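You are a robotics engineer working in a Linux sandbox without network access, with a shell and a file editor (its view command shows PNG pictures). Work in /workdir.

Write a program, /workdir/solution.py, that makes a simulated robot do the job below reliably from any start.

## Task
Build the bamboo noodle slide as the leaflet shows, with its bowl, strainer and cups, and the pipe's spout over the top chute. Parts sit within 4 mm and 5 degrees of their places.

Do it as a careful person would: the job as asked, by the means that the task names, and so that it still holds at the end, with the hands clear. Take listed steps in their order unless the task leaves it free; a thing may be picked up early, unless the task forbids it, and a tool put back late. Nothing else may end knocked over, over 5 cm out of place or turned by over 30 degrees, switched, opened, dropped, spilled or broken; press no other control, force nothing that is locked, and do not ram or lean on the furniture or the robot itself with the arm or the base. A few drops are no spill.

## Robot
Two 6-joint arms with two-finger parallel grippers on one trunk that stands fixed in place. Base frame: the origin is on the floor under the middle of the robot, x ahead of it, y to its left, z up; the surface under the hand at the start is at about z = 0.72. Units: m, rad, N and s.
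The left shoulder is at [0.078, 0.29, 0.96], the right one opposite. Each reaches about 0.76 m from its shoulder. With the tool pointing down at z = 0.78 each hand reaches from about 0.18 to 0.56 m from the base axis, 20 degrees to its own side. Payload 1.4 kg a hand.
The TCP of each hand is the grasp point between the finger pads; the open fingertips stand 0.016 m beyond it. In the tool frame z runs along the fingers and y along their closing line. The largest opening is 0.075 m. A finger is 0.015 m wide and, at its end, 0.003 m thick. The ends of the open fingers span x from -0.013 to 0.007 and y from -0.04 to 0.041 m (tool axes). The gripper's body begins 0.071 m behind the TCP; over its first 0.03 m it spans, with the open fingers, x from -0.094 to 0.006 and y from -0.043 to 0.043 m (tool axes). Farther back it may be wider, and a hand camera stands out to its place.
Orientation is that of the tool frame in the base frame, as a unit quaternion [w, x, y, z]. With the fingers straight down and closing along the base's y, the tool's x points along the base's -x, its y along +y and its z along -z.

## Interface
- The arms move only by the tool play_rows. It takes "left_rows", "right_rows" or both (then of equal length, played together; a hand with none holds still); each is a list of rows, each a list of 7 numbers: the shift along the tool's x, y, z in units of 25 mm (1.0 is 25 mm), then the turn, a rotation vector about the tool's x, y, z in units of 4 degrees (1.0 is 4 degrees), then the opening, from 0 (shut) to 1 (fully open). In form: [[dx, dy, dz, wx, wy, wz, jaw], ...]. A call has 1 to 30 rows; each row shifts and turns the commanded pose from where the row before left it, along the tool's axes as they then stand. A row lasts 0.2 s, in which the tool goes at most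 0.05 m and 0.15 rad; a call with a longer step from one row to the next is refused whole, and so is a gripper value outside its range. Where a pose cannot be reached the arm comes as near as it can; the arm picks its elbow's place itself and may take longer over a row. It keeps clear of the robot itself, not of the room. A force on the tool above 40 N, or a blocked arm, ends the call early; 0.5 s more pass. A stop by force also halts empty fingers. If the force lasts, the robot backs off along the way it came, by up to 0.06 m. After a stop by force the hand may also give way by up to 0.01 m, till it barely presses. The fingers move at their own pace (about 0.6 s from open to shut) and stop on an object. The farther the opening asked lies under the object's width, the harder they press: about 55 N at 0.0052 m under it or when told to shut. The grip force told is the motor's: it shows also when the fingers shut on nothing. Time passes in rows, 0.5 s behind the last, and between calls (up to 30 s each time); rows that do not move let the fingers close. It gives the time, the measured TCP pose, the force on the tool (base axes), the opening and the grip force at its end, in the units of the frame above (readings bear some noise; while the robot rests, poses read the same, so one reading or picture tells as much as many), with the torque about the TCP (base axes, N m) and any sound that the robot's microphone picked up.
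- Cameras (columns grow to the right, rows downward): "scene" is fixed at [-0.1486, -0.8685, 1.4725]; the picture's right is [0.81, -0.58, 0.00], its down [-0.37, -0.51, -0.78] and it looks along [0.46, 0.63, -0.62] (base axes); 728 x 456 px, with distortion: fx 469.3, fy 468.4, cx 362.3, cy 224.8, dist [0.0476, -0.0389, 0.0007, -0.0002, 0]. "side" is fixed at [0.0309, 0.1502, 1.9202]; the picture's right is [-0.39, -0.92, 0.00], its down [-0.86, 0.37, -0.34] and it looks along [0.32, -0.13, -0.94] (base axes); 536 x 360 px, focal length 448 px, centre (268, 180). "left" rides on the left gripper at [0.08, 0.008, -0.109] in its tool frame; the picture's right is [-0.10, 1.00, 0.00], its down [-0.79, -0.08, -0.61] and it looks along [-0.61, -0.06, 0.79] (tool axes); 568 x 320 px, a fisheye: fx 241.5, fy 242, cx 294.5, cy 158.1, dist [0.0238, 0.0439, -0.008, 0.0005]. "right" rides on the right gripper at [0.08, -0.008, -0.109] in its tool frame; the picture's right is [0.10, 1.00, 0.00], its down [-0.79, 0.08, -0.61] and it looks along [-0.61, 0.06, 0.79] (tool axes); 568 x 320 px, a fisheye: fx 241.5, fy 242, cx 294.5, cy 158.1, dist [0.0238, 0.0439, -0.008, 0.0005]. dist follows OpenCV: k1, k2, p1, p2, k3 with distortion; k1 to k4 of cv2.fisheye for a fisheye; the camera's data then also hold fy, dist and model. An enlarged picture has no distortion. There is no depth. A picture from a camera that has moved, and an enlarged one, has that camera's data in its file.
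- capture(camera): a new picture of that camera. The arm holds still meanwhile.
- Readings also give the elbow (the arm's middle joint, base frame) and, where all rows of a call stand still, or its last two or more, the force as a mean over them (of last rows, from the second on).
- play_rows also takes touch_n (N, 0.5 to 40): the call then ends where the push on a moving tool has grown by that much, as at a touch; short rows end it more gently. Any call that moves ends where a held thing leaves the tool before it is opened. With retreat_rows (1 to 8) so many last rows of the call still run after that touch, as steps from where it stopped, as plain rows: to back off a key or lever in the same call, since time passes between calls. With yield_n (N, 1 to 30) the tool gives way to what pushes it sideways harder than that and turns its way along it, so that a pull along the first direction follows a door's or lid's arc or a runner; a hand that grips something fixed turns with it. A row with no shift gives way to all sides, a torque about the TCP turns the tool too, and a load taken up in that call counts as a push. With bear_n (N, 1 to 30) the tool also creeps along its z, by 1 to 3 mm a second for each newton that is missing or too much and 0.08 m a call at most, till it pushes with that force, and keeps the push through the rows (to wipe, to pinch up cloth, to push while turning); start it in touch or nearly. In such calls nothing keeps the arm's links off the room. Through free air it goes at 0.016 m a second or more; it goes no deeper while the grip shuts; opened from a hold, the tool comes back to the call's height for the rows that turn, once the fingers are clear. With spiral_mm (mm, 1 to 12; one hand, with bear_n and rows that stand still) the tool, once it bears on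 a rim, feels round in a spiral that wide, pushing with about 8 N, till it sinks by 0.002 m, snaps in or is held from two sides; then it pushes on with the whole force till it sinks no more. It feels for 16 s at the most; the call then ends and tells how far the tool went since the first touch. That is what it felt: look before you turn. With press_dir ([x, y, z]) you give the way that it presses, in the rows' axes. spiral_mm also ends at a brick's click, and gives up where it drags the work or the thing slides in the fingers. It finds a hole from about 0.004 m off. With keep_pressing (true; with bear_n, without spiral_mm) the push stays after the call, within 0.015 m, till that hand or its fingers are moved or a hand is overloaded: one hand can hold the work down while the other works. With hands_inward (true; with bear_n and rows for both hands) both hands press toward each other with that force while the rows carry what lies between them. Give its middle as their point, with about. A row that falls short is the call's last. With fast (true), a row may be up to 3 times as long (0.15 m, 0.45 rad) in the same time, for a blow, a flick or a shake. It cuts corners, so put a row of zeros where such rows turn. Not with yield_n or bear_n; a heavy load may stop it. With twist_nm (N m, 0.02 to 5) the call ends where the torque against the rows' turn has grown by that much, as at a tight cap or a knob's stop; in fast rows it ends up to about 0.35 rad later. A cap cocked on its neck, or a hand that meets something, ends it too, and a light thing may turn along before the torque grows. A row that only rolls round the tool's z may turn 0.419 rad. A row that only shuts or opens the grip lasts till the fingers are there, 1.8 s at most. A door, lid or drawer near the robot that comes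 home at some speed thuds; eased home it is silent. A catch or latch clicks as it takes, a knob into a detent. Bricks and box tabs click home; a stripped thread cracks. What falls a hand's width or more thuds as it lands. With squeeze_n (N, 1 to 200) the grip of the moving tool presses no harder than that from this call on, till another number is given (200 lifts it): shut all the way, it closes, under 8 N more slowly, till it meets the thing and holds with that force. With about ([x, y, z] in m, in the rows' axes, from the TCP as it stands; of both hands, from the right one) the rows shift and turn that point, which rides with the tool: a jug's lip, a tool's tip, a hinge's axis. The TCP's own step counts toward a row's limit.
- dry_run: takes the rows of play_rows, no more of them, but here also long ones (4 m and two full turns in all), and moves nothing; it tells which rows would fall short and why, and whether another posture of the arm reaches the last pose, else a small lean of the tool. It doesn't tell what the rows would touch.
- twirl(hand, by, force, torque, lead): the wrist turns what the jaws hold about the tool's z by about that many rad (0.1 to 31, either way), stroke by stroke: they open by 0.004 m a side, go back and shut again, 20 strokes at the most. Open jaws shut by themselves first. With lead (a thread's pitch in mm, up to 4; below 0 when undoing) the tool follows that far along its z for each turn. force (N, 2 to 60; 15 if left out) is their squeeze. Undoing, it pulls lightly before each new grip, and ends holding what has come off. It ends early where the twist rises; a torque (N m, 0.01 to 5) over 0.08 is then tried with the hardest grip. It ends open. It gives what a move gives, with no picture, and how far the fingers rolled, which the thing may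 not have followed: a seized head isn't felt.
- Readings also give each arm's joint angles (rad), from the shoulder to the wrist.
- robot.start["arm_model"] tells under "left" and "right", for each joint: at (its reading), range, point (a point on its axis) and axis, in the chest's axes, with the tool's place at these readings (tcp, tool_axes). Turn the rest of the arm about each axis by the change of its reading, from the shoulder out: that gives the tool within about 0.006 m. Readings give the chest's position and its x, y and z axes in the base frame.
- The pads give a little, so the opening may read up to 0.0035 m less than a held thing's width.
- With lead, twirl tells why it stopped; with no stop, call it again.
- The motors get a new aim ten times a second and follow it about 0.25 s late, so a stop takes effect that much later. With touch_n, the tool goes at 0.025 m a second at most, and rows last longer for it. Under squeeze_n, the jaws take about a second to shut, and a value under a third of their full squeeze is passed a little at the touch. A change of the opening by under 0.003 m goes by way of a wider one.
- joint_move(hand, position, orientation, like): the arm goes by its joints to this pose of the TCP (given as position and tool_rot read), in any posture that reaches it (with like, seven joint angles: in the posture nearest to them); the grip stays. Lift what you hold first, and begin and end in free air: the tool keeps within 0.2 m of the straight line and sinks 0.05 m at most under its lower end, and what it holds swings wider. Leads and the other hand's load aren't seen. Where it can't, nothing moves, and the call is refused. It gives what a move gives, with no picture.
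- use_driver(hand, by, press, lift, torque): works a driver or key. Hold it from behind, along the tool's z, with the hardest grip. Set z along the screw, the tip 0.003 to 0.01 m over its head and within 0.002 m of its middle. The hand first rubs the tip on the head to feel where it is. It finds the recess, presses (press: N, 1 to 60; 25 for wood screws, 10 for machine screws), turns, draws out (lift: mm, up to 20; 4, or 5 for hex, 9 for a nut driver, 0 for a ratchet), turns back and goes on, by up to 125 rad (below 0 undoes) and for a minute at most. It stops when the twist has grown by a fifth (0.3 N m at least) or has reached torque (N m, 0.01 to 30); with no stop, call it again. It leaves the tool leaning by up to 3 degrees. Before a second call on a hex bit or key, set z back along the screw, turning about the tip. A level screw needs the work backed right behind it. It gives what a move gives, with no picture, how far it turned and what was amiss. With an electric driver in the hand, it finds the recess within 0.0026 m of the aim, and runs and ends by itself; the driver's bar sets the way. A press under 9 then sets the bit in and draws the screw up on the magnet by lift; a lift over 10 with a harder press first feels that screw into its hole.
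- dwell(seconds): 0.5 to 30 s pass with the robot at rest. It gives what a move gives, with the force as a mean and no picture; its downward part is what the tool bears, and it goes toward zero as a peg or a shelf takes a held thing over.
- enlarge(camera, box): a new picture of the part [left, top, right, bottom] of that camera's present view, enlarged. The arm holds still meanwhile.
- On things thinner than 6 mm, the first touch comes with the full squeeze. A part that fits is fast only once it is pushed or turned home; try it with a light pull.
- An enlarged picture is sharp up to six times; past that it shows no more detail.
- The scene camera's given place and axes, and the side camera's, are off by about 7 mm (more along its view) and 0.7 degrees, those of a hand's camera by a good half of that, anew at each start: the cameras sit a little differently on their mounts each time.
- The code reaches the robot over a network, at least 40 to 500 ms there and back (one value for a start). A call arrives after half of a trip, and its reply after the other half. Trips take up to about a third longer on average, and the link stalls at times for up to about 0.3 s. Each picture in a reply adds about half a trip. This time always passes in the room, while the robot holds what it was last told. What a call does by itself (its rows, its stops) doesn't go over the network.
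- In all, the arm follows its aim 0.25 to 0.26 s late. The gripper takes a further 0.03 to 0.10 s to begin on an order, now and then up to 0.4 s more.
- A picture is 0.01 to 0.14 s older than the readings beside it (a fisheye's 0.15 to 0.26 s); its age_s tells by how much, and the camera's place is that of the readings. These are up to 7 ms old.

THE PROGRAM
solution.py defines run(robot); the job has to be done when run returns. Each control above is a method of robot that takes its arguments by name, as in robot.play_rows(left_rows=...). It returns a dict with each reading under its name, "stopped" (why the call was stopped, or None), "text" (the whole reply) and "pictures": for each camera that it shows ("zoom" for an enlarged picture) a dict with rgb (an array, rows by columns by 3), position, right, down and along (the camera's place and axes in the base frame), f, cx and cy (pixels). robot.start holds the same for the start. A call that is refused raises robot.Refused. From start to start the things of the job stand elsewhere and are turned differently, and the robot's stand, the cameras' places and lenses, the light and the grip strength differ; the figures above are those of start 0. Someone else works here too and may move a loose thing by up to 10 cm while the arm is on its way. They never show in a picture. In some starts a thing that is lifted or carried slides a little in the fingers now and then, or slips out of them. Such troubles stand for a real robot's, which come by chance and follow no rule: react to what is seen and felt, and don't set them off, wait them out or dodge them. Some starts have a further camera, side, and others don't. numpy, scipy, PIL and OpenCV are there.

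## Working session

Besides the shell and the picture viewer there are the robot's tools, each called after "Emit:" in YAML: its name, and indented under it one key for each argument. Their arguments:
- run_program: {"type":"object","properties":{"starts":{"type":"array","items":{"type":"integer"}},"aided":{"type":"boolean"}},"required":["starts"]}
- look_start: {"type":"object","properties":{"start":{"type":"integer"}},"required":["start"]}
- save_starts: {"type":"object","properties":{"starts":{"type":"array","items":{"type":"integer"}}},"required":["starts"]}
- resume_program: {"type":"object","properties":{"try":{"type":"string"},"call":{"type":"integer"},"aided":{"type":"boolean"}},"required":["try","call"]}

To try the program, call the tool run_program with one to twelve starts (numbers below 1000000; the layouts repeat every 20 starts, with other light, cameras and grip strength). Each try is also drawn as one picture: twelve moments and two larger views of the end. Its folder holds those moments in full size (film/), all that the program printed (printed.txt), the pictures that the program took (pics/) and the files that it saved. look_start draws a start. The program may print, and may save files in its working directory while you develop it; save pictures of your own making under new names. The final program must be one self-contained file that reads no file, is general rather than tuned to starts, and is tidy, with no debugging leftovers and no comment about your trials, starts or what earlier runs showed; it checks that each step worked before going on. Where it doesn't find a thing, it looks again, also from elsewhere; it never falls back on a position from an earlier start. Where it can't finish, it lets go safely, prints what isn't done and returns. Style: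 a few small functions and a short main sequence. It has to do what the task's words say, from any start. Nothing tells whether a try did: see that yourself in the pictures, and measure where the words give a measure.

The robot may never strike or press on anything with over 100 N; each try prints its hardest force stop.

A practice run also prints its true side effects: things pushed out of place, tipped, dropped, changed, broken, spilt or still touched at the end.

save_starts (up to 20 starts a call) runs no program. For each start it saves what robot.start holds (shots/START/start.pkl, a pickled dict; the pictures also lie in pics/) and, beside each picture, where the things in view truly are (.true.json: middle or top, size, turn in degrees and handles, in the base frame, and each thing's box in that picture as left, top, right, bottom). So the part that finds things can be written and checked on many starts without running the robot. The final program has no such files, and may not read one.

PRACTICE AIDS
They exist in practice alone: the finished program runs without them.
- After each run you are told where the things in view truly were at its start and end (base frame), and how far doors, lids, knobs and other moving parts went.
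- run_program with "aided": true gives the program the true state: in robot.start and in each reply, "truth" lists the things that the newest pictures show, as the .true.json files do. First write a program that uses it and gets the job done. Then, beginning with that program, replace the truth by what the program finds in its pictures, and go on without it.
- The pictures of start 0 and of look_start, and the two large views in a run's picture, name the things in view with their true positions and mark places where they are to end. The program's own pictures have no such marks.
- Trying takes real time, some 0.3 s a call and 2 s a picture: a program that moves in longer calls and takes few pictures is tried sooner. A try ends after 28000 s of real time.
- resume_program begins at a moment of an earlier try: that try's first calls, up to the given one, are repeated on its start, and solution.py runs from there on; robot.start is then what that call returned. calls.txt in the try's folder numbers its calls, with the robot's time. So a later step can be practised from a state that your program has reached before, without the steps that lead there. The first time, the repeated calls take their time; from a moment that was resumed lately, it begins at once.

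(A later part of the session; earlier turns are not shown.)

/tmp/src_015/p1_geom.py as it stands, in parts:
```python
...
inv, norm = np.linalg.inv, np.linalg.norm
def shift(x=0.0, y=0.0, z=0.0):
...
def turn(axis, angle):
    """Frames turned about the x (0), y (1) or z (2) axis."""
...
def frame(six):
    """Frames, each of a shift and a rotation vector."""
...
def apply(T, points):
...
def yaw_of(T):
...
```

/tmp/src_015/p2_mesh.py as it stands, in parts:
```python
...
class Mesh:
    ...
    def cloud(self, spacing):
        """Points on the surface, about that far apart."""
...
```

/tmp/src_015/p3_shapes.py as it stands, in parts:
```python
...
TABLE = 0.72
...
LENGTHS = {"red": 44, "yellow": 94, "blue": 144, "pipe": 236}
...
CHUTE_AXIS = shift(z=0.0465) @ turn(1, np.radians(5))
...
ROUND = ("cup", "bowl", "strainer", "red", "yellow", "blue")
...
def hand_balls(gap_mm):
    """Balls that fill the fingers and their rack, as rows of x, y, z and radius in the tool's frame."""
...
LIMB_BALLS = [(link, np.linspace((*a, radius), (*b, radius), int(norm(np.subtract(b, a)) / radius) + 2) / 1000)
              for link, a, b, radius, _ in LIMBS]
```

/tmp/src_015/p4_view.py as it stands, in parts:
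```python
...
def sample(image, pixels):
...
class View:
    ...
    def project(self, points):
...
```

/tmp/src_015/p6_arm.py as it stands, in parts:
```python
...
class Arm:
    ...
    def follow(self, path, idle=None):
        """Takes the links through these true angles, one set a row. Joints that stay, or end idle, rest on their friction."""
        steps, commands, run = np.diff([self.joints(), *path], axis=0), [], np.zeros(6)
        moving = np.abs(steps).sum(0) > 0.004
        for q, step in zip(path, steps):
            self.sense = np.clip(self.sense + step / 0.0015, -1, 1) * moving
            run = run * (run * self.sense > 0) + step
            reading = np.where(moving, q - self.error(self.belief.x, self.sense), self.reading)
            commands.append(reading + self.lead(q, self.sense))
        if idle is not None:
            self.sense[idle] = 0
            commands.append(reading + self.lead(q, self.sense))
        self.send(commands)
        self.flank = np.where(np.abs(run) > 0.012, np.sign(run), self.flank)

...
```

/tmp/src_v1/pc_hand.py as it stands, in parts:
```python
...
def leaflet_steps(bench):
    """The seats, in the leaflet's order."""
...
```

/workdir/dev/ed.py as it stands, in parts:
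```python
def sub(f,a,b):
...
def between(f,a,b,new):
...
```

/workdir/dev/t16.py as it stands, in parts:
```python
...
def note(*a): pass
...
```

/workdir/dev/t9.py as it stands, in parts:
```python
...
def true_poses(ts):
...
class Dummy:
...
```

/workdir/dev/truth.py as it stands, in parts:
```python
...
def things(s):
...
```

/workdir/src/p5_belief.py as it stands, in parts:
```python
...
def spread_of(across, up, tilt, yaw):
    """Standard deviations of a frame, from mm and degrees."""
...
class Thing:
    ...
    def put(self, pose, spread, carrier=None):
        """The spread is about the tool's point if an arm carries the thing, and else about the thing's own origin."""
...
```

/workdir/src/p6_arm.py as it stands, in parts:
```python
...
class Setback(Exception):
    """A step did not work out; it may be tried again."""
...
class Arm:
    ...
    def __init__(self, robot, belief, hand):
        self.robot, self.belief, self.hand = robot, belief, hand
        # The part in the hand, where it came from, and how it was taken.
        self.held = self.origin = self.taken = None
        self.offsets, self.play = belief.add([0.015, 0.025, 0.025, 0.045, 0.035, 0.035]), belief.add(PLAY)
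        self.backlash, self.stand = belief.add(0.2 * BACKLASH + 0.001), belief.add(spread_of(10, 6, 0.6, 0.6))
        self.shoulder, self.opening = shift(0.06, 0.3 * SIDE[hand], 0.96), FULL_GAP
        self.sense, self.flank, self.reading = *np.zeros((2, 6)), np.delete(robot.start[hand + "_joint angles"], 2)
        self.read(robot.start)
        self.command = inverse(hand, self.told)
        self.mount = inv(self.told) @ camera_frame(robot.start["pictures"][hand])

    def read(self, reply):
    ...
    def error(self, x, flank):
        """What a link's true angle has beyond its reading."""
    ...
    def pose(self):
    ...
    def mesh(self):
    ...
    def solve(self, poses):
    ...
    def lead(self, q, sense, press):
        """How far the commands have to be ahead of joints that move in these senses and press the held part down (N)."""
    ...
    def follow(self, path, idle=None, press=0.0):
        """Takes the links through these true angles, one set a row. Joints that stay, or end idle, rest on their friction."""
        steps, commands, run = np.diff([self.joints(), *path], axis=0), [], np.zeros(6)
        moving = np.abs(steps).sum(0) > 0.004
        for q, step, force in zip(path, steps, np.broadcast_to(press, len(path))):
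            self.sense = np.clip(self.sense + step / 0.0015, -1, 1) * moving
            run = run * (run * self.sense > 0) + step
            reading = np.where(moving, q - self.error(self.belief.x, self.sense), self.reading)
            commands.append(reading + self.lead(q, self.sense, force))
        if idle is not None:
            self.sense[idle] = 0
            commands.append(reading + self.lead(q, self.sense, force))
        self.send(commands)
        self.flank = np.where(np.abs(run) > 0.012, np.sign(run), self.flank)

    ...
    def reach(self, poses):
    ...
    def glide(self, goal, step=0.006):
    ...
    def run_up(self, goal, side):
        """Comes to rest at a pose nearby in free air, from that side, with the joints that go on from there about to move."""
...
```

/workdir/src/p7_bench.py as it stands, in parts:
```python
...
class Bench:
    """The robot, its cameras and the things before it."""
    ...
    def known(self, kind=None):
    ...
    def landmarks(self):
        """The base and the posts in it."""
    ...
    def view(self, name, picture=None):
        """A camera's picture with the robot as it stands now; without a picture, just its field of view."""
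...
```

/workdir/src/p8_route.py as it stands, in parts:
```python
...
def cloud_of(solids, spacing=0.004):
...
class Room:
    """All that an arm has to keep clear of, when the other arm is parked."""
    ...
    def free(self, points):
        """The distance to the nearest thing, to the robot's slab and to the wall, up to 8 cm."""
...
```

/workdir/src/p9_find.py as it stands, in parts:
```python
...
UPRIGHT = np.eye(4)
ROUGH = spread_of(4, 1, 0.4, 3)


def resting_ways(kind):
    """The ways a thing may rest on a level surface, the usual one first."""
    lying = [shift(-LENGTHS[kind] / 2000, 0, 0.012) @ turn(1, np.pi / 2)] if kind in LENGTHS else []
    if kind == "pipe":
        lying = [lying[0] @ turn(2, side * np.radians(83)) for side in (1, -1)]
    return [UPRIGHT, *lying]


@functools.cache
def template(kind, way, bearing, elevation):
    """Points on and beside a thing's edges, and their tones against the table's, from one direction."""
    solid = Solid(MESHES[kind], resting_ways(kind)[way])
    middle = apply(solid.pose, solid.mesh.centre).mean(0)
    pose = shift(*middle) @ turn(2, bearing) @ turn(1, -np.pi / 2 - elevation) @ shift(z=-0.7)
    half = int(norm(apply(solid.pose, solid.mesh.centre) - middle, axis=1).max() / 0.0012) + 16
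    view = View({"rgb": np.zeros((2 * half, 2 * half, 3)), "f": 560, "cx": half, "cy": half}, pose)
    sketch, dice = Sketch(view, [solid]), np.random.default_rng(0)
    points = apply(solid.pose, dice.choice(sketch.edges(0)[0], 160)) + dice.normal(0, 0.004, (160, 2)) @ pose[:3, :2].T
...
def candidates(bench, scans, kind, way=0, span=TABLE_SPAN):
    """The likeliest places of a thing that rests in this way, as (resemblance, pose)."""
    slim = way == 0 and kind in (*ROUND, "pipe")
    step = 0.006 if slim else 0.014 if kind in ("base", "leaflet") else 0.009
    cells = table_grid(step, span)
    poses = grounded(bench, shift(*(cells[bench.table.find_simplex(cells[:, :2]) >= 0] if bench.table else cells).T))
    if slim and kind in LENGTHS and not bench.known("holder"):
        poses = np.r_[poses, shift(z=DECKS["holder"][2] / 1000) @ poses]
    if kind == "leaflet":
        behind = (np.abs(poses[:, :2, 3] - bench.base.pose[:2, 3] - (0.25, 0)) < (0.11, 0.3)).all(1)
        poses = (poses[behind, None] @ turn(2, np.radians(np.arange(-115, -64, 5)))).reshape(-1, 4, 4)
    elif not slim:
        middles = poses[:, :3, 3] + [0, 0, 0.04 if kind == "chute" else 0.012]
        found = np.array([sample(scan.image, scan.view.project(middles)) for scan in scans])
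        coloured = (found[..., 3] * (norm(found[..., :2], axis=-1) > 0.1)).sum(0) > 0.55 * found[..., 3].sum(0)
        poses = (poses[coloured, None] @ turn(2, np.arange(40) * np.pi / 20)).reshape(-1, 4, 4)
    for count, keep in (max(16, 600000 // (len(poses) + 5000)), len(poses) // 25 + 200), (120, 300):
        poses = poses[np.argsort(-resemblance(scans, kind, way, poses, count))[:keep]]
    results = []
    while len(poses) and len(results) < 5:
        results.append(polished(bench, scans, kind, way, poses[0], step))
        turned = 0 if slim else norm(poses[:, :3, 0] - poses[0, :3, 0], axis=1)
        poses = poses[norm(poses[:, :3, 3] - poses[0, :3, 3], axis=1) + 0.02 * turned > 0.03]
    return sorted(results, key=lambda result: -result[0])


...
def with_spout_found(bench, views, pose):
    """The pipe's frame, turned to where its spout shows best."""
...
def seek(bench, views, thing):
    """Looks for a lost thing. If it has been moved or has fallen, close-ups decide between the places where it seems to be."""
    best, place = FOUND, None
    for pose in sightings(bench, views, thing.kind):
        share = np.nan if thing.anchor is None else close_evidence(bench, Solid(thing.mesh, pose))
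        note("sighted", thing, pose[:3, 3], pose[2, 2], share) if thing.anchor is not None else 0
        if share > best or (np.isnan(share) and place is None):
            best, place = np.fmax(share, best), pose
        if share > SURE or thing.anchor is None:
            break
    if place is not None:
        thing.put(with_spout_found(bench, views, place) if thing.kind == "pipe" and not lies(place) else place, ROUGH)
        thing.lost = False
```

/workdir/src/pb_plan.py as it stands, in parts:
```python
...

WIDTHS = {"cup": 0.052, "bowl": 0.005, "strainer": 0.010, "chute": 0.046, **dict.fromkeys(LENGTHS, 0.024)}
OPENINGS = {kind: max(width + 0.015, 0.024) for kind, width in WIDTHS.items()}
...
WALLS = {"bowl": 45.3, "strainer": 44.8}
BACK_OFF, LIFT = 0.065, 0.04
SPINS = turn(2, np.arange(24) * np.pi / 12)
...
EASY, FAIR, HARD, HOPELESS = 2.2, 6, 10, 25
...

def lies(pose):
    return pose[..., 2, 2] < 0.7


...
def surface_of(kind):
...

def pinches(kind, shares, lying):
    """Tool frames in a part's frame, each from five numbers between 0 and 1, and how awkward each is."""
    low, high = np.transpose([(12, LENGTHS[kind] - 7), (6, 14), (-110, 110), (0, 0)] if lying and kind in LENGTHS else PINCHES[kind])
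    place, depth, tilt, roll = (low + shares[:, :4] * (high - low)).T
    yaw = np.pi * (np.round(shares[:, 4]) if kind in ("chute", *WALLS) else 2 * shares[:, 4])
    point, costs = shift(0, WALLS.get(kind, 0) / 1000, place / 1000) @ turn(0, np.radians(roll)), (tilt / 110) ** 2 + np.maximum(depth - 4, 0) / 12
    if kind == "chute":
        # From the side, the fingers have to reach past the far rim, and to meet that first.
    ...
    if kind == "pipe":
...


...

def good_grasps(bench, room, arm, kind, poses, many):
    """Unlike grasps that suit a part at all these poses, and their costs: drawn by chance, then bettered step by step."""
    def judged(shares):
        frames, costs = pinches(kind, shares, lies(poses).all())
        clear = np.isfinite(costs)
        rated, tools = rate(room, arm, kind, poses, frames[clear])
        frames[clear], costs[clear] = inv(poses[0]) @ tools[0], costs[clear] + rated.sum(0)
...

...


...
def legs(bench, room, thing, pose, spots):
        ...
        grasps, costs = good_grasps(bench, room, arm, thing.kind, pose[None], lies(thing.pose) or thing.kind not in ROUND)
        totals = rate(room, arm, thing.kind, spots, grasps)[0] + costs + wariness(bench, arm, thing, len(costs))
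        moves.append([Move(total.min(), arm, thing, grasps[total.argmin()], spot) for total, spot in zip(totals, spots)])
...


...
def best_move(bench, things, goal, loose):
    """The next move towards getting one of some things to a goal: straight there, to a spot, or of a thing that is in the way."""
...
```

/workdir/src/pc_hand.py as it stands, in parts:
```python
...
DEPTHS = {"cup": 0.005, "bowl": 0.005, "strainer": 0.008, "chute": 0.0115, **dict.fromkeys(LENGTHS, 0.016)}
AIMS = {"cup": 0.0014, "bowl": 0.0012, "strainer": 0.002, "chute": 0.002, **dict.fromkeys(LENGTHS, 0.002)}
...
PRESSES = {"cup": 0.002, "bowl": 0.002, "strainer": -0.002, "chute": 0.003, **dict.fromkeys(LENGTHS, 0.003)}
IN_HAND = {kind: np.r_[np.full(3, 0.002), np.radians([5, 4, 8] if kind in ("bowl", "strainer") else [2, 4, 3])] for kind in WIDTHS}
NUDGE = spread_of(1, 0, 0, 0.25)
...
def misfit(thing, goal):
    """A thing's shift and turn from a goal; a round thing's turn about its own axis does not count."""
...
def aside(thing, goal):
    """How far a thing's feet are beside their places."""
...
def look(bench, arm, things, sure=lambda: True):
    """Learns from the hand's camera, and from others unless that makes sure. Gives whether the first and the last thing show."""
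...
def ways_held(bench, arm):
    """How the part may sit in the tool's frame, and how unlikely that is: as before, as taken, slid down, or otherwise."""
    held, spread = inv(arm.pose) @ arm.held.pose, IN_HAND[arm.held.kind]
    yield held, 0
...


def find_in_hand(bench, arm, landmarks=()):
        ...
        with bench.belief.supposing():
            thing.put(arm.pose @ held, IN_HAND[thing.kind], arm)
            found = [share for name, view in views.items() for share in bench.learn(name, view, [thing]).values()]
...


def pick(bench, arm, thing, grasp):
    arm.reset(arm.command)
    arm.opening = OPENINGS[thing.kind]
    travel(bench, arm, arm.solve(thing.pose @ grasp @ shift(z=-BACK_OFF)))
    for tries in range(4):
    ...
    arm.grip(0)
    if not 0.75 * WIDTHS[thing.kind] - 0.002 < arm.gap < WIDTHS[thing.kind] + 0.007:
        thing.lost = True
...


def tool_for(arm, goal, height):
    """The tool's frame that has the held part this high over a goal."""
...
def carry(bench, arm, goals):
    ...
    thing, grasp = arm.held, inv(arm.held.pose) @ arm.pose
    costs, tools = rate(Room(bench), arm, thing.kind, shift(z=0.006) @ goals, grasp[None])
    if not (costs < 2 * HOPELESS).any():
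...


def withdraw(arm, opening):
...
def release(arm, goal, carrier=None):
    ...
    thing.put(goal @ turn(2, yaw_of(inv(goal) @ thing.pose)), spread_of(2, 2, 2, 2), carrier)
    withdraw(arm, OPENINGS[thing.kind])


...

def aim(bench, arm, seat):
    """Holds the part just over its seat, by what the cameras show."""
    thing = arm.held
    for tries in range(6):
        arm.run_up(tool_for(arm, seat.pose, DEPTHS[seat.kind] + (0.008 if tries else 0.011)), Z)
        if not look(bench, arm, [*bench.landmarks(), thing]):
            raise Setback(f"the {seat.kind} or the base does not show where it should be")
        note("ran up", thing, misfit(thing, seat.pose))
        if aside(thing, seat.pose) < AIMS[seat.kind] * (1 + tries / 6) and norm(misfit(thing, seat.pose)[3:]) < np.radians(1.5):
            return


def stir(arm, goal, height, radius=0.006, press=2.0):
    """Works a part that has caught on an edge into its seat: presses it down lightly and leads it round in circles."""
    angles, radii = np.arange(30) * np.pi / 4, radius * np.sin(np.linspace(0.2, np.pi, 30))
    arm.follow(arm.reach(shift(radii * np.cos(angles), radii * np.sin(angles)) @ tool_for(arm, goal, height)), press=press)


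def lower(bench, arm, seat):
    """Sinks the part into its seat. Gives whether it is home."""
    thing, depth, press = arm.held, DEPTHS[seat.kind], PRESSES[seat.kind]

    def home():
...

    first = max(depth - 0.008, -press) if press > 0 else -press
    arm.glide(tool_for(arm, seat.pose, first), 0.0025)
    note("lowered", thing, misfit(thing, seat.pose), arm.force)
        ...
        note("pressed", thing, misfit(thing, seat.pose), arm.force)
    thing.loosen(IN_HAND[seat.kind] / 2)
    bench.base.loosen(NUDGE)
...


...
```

```bash
cd /workdir; python - <<'E'
import re,glob,numpy as np
np.set_printoptions(precision=1,suppress=True)
for f in sorted(glob.glob('runs/016_*/notes.txt')):
    G={}; n=0
    for l in open(f):
        if ' move ' in l: n+=1
        if 'TRIAL' in l:
            w=l.split(); v=re.findall(r'\[([^\]]*\|[^\]]*)\]',l); g=np.array([[float(x) for x in s.replace('|','').split()] for s in v])
            r,a=float(w[6]),np.radians(float(w[7])); o=r*np.array([np.cos(a),np.sin(a)]); G.setdefault((n,w[3]),[]).append(np.r_[g[0,:2]-o,g[0,2],w[4]=='9'])
    for k,v in G.items():
        v=np.array(v); v=v[v[:,3]==0]; print(f[9:16],k,len(v),'mean',v[:,:3].mean(0),'sd',v[:,:3].std(0))
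E
```

```text
start40 (1, 'cup') 11 mean [ 0.  -0.9 13.2] sd [0.4 0.5 0.3]
start40 (2, 'bowl') 10 mean [ 1.2  0.7 13.5] sd [0.3 0.7 0.4]
start40 (3, 'red') 15 mean [ 0.2  0.3 25. ] sd [0.6 0.7 0.6]
start40 (4, 'red') 11 mean [ 0.4 -0.1 25.2] sd [0.8 0.7 0.7]
start40 (5, 'chute') 16 mean [-0.9 -1.  18.9] sd [0.9 0.6 1.1]
start63 (1, 'cup') 11 mean [ 0.1 -0.5 13.1] sd [0.8 0.6 1. ]
start63 (2, 'bowl') 11 mean [ 0.4 -1.6 12.6] sd [0.8 0.8 0.7]
start63 (3, 'red') 14 mean [-0.8  1.1 26.3] sd [0.6 1.  1.1]
start63 (4, 'red') 10 mean [-0.3  0.7 25.2] sd [0.7 1.2 1. ]
start63 (5, 'chute') 15 mean [-0.9 -0.8 17.1] sd [0.8 1.2 1.8]
```

```bash
cd /workdir/dev; cat > /tmp/e3.py <<'E'
from ed import *
between('pc_hand.py','def aim(','def lower(','''def aim(bench, arm, seat):
    """Holds the part just over its seat, by what the cameras show. Gives the shift that makes up for the arm's steady error."""
    thing, trim = arm.held, np.eye(4)
    for tries in range(6):
        arm.run_up(tool_for(arm, seat.pose @ trim, DEPTHS[seat.kind] + (0.008 if tries else 0.011)), Z)
        if not look(bench, arm, [*bench.landmarks(), thing]):
            raise Setback(f"the {seat.kind} or the base does not show where it should be")
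        off = misfit(thing, seat.pose)
        note("ran up", thing, off, trim[:2, 3] * 1e3)
        trim[:2, 3] = np.clip(trim[:2, 3] - 0.4 * off[:2], -0.003, 0.003)
        if aside(thing, seat.pose) < AIMS[seat.kind] * (1 + tries / 6) and norm(off[3:]) < np.radians(1.5):
            break
    return trim


def stir(arm, goal, height):
    """Works a part that has caught on an edge into its seat: presses it down lightly and leads it round in circles."""
    angles, radii = np.arange(30) * np.pi / 4, 0.007 * np.sin(np.linspace(0.2, np.pi, 30))
    arm.follow(arm.reach(shift(radii * np.cos(angles), radii * np.sin(angles)) @ tool_for(arm, goal, height)), press=1.5)


''')
sub('pc_hand.py','def lower(bench, arm, seat):','def lower(bench, arm, seat, trim):')
sub('pc_hand.py','arm.glide(tool_for(arm, seat.pose, first), 0.0025)','arm.glide(tool_for(arm, seat.pose @ trim, first), 0.0025)')
sub('pc_hand.py','''        aim(bench, arm, seat)
        if lower(bench, arm, seat):
''','''        if lower(bench, arm, seat, aim(bench, arm, seat)):
''')
sub('p6_arm.py','''        for q, step, force in zip(path, steps, np.broadcast_to(press, len(path))):''','''        for q, step in zip(path, steps):''')
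s=open('/workdir/src/p6_arm.py').read().replace('self.lead(q, self.sense, force)','self.lead(q, self.sense, press)'); open('/workdir/src/p6_arm.py','w').write(s)
# fallen things
between('p9_find.py','def resting_ways','@functools.cache','''def resting_ways(kind):
    """The ways a thing may rest on a level surface, the usual one first."""
    if kind == "cup":
        return [UPRIGHT, shift(-0.025, 0, 0.0211) @ turn(1, np.radians(84.5))]
    if kind == "chute":
        return [UPRIGHT, *(shift(z=0.023) @ turn(0, np.radians([81, -81])) @ inv(CHUTE_AXIS))]
    if kind in LENGTHS:
        lying = shift(-LENGTHS[kind] / 2000, 0, 0.012) @ turn(1, np.pi / 2)
        return [UPRIGHT, *(lying @ turn(2, np.radians([83, -83] if kind == "pipe" else [0])))]
    return [UPRIGHT]


def lies(pose):
    return pose[..., 2, 2] < 0.7


''')
sub('pb_plan.py','''def lies(pose):
    return pose[..., 2, 2] < 0.7
''','''def hold_for(kind, pose):
    """A part is held in the way of its kind; only a fallen chute is held by its upper wall."""
    return "wall" if kind == "chute" and lies(pose) else kind
''')
sub('p9_find.py','''0.014 if kind in ("base", "leaflet") else 0.009''','''0.014 if kind in ("base", "leaflet") else 0.012 if kind == "cup" else 0.009''')
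between('p9_find.py','        middles = poses[:, :3, 3]','    for count, keep','''        middles = poses[:, :3, 3] + [0, 0, 0.04 if (kind, way) == ("chute", 0) else 0.012]
        found = np.array([sample(scan.image, scan.view.project(middles)) for scan in scans])
        coloured = (found[..., 3] * (norm(found[..., :2], axis=-1) > 0.1)).sum(0) > 0.55 * found[..., 3].sum(0)
        poses = (poses[coloured | (kind == "cup"), None] @ turn(2, np.arange(40) * np.pi / 20)).reshape(-1, 4, 4)
''')
between('pb_plan.py','WIDTHS = {','BACK_OFF, LIFT','''WIDTHS = {"cup": 0.052, "bowl": 0.005, "strainer": 0.010, "chute": 0.046, "wall": 0.006, **dict.fromkeys(LENGTHS, 0.024)}
OPENINGS = {hold: max(width + 0.015, 0.024) for hold, width in WIDTHS.items()}
# Ranges of where along a part it is pinched and how deep between the pads (mm), and of the tool's tilt and roll (degrees).
PINCHES = {"cup": [(47, 47), (-3, -3), (-60, 30), (0, 0)], "bowl": [(35, 35), (3, 3), (-60, 30), (-8, -8)],
           "strainer": [(30, 30), (8, 10.5), (-60, 30), (-4, -4)], "chute": [(-100, 60), (1, 1), (-60, 30), (-45, 45)],
           "wall": [(-90, 50), (7, 7), (-40, 40), (-1, 1)],
           **{kind: [(max(top - 110, 32), top - 7), (2, 12), (-90, 45), (0, 0)] for kind, top in LENGTHS.items()}}
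LYING_PINCHES = {**PINCHES, "cup": [(25, 47), (-3, 6), (-110, 110), (0, 0)],
                 **{kind: [(12, top - 7), (6, 14), (-110, 110), (0, 0)] for kind, top in LENGTHS.items()}}
WALLS = {"bowl": 45.3, "strainer": 44.8}
''')
between('pb_plan.py','def pinches(','def good_grasps','''def pinches(kind, poses, shares):
    """Tool frames in a part's frame, each from five numbers between 0 and 1, and how awkward each is."""
    hold = hold_for(kind, poses[0])
    low, high = np.transpose((LYING_PINCHES if lies(poses).all() else PINCHES)[hold])
    place, depth, tilt, roll = (low + shares[:, :4] * (high - low)).T
    yaw = np.pi * (np.round(shares[:, 4]) if kind in ("chute", *WALLS) else 2 * shares[:, 4])
    costs = (tilt / 110) ** 2 + np.maximum(depth - 4, 0) / 12 + (kind == "chute") * ((place + 20) / 70) ** 2
    if hold == "wall":
        side = np.sign(poses[0, 2, 1])
        point = CHUTE_AXIS @ shift(place / 1000) @ turn(0, np.radians(-27 * side)) @ shift(0, 0.02 * side)
    elif hold == "chute":
        # From the side, the fingers have to reach past the far rim, and to meet that first.
        point = CHUTE_AXIS @ shift(place / 1000) @ turn(0, np.radians(roll)) @ shift(0, -roll * np.abs(roll) / 460e3, -np.abs(roll) / 4.4e3)
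        costs += (roll / 24) ** 2
    else:
        point = shift(0, WALLS.get(kind, 0) / 1000, place / 1000) @ turn(0, np.radians(roll))
    frames = point @ turn(2, yaw) @ turn(0, np.pi) @ turn(1, np.radians(tilt)) @ shift(0.002 - depth / 5000, 0, -depth / 1000)
    balls = np.concatenate([hand_balls(round(OPENINGS[hold] * 1000)), *(balls for link, balls in LIMB_BALLS if link == 5)])
    gaps = surface_of(kind).query(apply(frames, balls[:, :3]), distance_upper_bound=0.045)[0] - balls[:, 3]
    clear = (gaps > 0.003 + 0.04 * norm(balls[:, :3], axis=1)).all(1)
    if kind == "pipe":
        shut = hand_balls(round(WIDTHS[kind] * 1000))
        clear &= (surface_of("spout").query(apply(frames, shut[:, :3]), distance_upper_bound=0.045)[0] > shut[:, 3] + 0.006).all(1)
    return frames, np.where(clear, costs, np.inf)


def rate(room, arm, hold, poses, grasps):
    """For each pose of a part and each grasp: the cost of coming in, holding and lifting, and the tool's frame."""
    tools = poses[:, None, None] @ (SPINS if hold in ROUND else SPINS[:1])[:, None] @ grasps
    q = arm.solve(np.array([tools @ shift(z=-BACK_OFF), tools @ shift(z=-0.4 * BACK_OFF), tools, shift(z=LIFT) @ tools]))
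    slack, costs = arm.slack(q).min(0), np.full(tools.shape[:3], np.inf)
    q = q[:, slack > 0.01]
    comfort = np.concatenate([room.comfort(arm, q[:3], OPENINGS[hold]), room.comfort(arm, q[2:], WIDTHS[hold])]).min(0)
    costs[slack > 0.01] = np.maximum(comfort, 0.25) ** -2 + 60 * np.maximum(0.25 - comfort, 0)
    costs += (0.12 / np.clip(slack, 0.01, 0.4)) ** 2
    return costs.min(1), np.take_along_axis(tools, costs.argmin(1)[:, None, :, None, None], 1)[:, 0]


''')
sub('pb_plan.py','"wall": [(-90, 50), (7, 7), (-40, 40), (-1, 1)]','"wall": [(-90, 50), (7, 7), (-40, 40), (0, 0)]')
sub('pb_plan.py','pinches(kind, shares, lies(poses).all())','pinches(kind, poses, shares)')
sub('pb_plan.py','rate(room, arm, kind, poses, frames[clear])','rate(room, arm, hold_for(kind, poses[0]), poses, frames[clear])')
sub('pb_plan.py','rate(room, arm, thing.kind, spots, grasps)','rate(room, arm, hold_for(thing.kind, pose), spots, grasps)')
sub('p6_arm.py','''        # The part in the hand, where it came from, and how it was taken.
        self.held = self.origin = self.taken = None
''','''        # The part in the hand, the way of holding it, where it came from, and its first frame in the tool's.
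        self.held = self.hold = self.origin = self.taken = None
''')
sub('pc_hand.py','''IN_HAND = {kind: np.r_[np.full(3, 0.002), np.radians([5, 4, 8] if kind in ("bowl", "strainer") else [2, 4, 3])] for kind in WIDTHS}''',
'''IN_HAND = {hold: np.r_[np.full(3, 0.002), np.radians([5, 4, 8] if width < 0.02 else [2, 4, 3])] for hold, width in WIDTHS.items()}''')
s=open('/workdir/src/pc_hand.py').read()
s=s.replace('IN_HAND[arm.held.kind]','IN_HAND[arm.hold]').replace('IN_HAND[thing.kind]','IN_HAND[arm.hold]').replace('IN_HAND[seat.kind]','IN_HAND[arm.hold]')
s=s.replace('''    arm.opening = OPENINGS[thing.kind]
''','''    arm.hold = hold_for(thing.kind, thing.pose)
    arm.opening, width = OPENINGS[arm.hold], WIDTHS[arm.hold]
''').replace('0.75 * WIDTHS[thing.kind] - 0.002 < arm.gap < WIDTHS[thing.kind] + 0.007','0.75 * width - 0.002 < arm.gap < width + 0.007')
s=s.replace('rate(Room(bench), arm, thing.kind, shift','rate(Room(bench), arm, arm.hold, shift').replace('withdraw(arm, OPENINGS[thing.kind])','withdraw(arm, OPENINGS[arm.hold])')
open('/workdir/src/pc_hand.py','w').write(s)
sub('p9_find.py','''    if place is not None:
        thing.put(with_spout_found(bench, views, place) if thing.kind == "pipe" and not lies(place) else place, ROUGH)
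        thing.lost = False
''','''    if place is None:
        return
    if lies(place):
        thing.put(place, ROUGH if thing.anchor is None else ASKEW)
    else:
        thing.put(with_spout_found(bench, views, place) if thing.kind == "pipe" else place, ROUGH)
    thing.lost = False
''')
sub('p9_find.py','ROUGH = spread_of(4, 1, 0.4, 3)','# How well a thing is known when it has just been found; one that has fallen may rest on something.\nROUGH, ASKEW = spread_of(4, 1, 0.4, 3), spread_of(4, 3, 3, 3)')
E
PYTHONPATH=. python /tmp/e3.py; cat t16.py; cat > t54.py <<'E'
"""planner on fallen things"""
from t9 import *
import sv
g=np.random.default_rng(1)
for n,kind in [(n,k) for n in map(int,sys.argv[2:]) for k in sys.argv[1].split(',')]:
    b=Bench(Dummy(n)); P=true_poses(things(n))
    for k,T in P:
        t=next(t for t in b.things if t.kind==k and t.lost); t.put(T,ROUGH); t.lost=False
    pts=cloud_of(b.known(),.015); b.safe=Delaunay(pts[pts[:,2]<TABLE+.008,:2]); seats=leaflet_steps(b); seat=[s for s in seats if s.kind==kind][0]
    for th in b.known(kind):
        T0=th.pose
        for way in resting_ways(kind)[1:]:
            T=shift(*T0[:3,3])@turn(2,yaw_of(T0)+g.normal(0,.2) if kind=='chute' else g.uniform(0,7))@way; th.put(T,ROUGH); out=[]
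            if Room(b,[th]).free(apply(T,th.mesh.cloud(.01))).min()<.001: th.put(T0,ROUGH); continue
            for step in range(4):
                t0=time.time(); m=best_move(b,[th],seat.pose,[t for t in b.known() if t.kind in WIDTHS]); out.append('%s %s %.1f %s(%.0fs)'%(m.thing and m.thing.kind,m.arm and m.arm.hand,m.cost,'' if m.goal is None else 'lying' if lies(m.goal) else 'up',time.time()-t0))
                if m.goal is None or m.cost>HOPELESS: break
                m.thing.put(m.goal,ROUGH)
            print(n,kind,T[:3,3].round(2),T[:3,2].round(1),out,flush=True); th.put(T0,ROUGH)
E
OMP_NUM_THREADS=1 python t54.py chute 0 3 7 > /tmp/a.txt 2>&1 & OMP_NUM_THREADS=1 python t54.py cup 0 3 7 9 12 > /tmp/b.txt 2>&1; wait; cat /tmp/a.txt /tmp/b.txt
```

```text
from fake import *
def note(*a): pass
def setup(n):
    r=Fake(n); b=Bench(r)
    for k,T in r.parts: t=next(t for t in b.things if t.lost and t.kind==k); t.put(T,np.zeros(6)); t.lost=False
    b.base=b.known('base')[0]; P=cloud_of(b.known(),.015); b.safe=Delaunay(P[P[:,2]<TABLE+.008,:2]); return b
if __name__=='__main__':
  for n in map(int,sys.argv[1:]):
    b=setup(n); seats=leaflet_steps(b); out=[]; t=time.time()
    for s in seats:
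        for _ in range(7):
            placed=[o.thing for o in seats]; loose=[th for th in b.known() if th.kind in WIDTHS and th not in placed]; ths=[th for th in loose if th.kind==s.kind]; t0=time.time()
            m=best_move(b,ths,shift(z=max(-2*PRESSES[s.kind],0))@s.pose,loose)
            if m.cost>HOPELESS: out.append('%s:FAIL%.0f'%(s.kind,m.cost)); m=Move(0,None,ths[0],None,None); break
            out.append('%s:%s%.1f%s%s'%(m.thing.kind[:3],m.arm.hand[0],m.cost,'' if m.goal is None else '>' if m.goal[2,2]>.5 else '_','(%.0fs)'%(time.time()-t0) if time.time()-t0>5 else ''))
            if m.goal is None: break
            m.thing.put(m.goal,np.zeros(6))
        m.thing.put(s.pose,np.zeros(6))
    print(n,'%.0fs'%(time.time()-t),*out,flush=True)
Still running in the background as job /tmp/bash_jobs.1000/aa9d50ffcb01 (pid 9316).
```

```bash
cd /workdir; ls /tmp/bash_jobs.1000/aa9d50ffcb01; cat /tmp/bash_jobs.1000/aa9d50ffcb01/rc; echo; cat /tmp/a.txt /tmp/b.txt; ps aux | grep python | head; nproc
```

```text
pid
stderr
stdout
waiter

0 chute [0.31 0.12 0.74] [0.  1.  0.2] ['chute left inf (12s)']
0 chute [0.3  0.21 0.74] [ 0.3 -1.   0.2] ['chute right 3.6 (8s)']
0 chute [0.44 0.28 0.74] [-0.1 -1.   0.2] ['chute left 9.2 up(12s)', 'chute left 1.7 (3s)']
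0 chute [0.43 0.19 0.74] [0.2 1.  0.2] ['chute left 2.2 (5s)']
0 chute [0.45 0.36 0.74] [0.6 0.8 0.2] ['chute left inf (6s)']
0 chute [0.51 0.43 0.74] [-0.6 -0.8  0.2] ['chute left inf (9s)']
3 chute [0.58 0.2  0.74] [-0.1 -1.   0.2] ['chute left inf (20s)']
3 chute [0.59 0.11 0.74] [-0.3  0.9  0.2] ['chute left 63.7 (17s)']
3 chute [0.6  0.28 0.74] [-0.  -1.   0.2] ['chute left inf (19s)']
3 chute [0.6  0.19 0.74] [-0.1  1.   0.2] ['chute left 2.9 (5s)']
3 chute [0.55 0.44 0.74] [ 0.3 -0.9  0.2] ['chute left inf (3s)']
3 chute [0.6  0.36 0.74] [-0.6  0.8  0.2] ['chute left 2.4 (4s)']
7 chute [0.49 0.11 0.74] [0.3 1.  0.2] ['chute left inf (11s)']
7 chute [0.5  0.2  0.74] [ 0.  -1.   0.2] ['chute right 3.0 (7s)']
7 chute [0.56 0.28 0.74] [-0.3 -1.   0.2] ['chute left 4.0 up(17s)', 'chute left 197.4 lying(14s)']
7 chute [0.55 0.19 0.74] [-0.1  1.   0.2] ['chute left 2.2 (4s)']
7 chute [0.43 0.43 0.74] [ 0.5 -0.8  0.2] ['chute left inf (6s)']
7 chute [0.48 0.36 0.74] [-0.6  0.8  0.2] ['chute left 14.3 (10s)']
0 cup [0.25 0.03 0.74] [-0.9 -0.4  0.1] ['cup right 81.5 lying(124s)']
0 cup [ 0.22 -0.24  0.74] [0.9 0.4 0.1] ['cup right 19.7 lying(125s)', 'cup left 12.0 up(131s)', 'cup left 1.4 (6s)']
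3 cup [0.37 0.04 0.74] [0.5 0.8 0.1] ['cup left 6.4 lying(77s)', 'cup right 2.3 (21s)']
3 cup [ 0.35 -0.1   0.74] [0.9 0.3 0.1] ['cup right 6.5 lying(68s)', 'cup right 2.3 (32s)']
7 cup [0.34 0.16 0.74] [-0.6  0.8  0.1] ['cup left 6.8 lying(92s)', 'cup right 2.4 (26s)']
7 cup [ 0.36 -0.02  0.74] [-1.   0.2  0.1] ['cup left 7.1 lying(75s)', 'cup right 2.3 (26s)']
9 cup [0.29 0.1  0.74] [ 0.9 -0.5  0.1] ['cup right 3.5 (23s)']
9 cup [ 0.38 -0.13  0.74] [-1.   0.3  0.1] ['cup left 6.3 lying(70s)', 'cup right 2.3 (28s)']
agent     9351  0.0  0.0   4320  2596 ?        S    22:09   0:00 grep python
2cat: /tmp/bash_jobs.1000/aa9d50ffcb01/rc: No such file or directory
```

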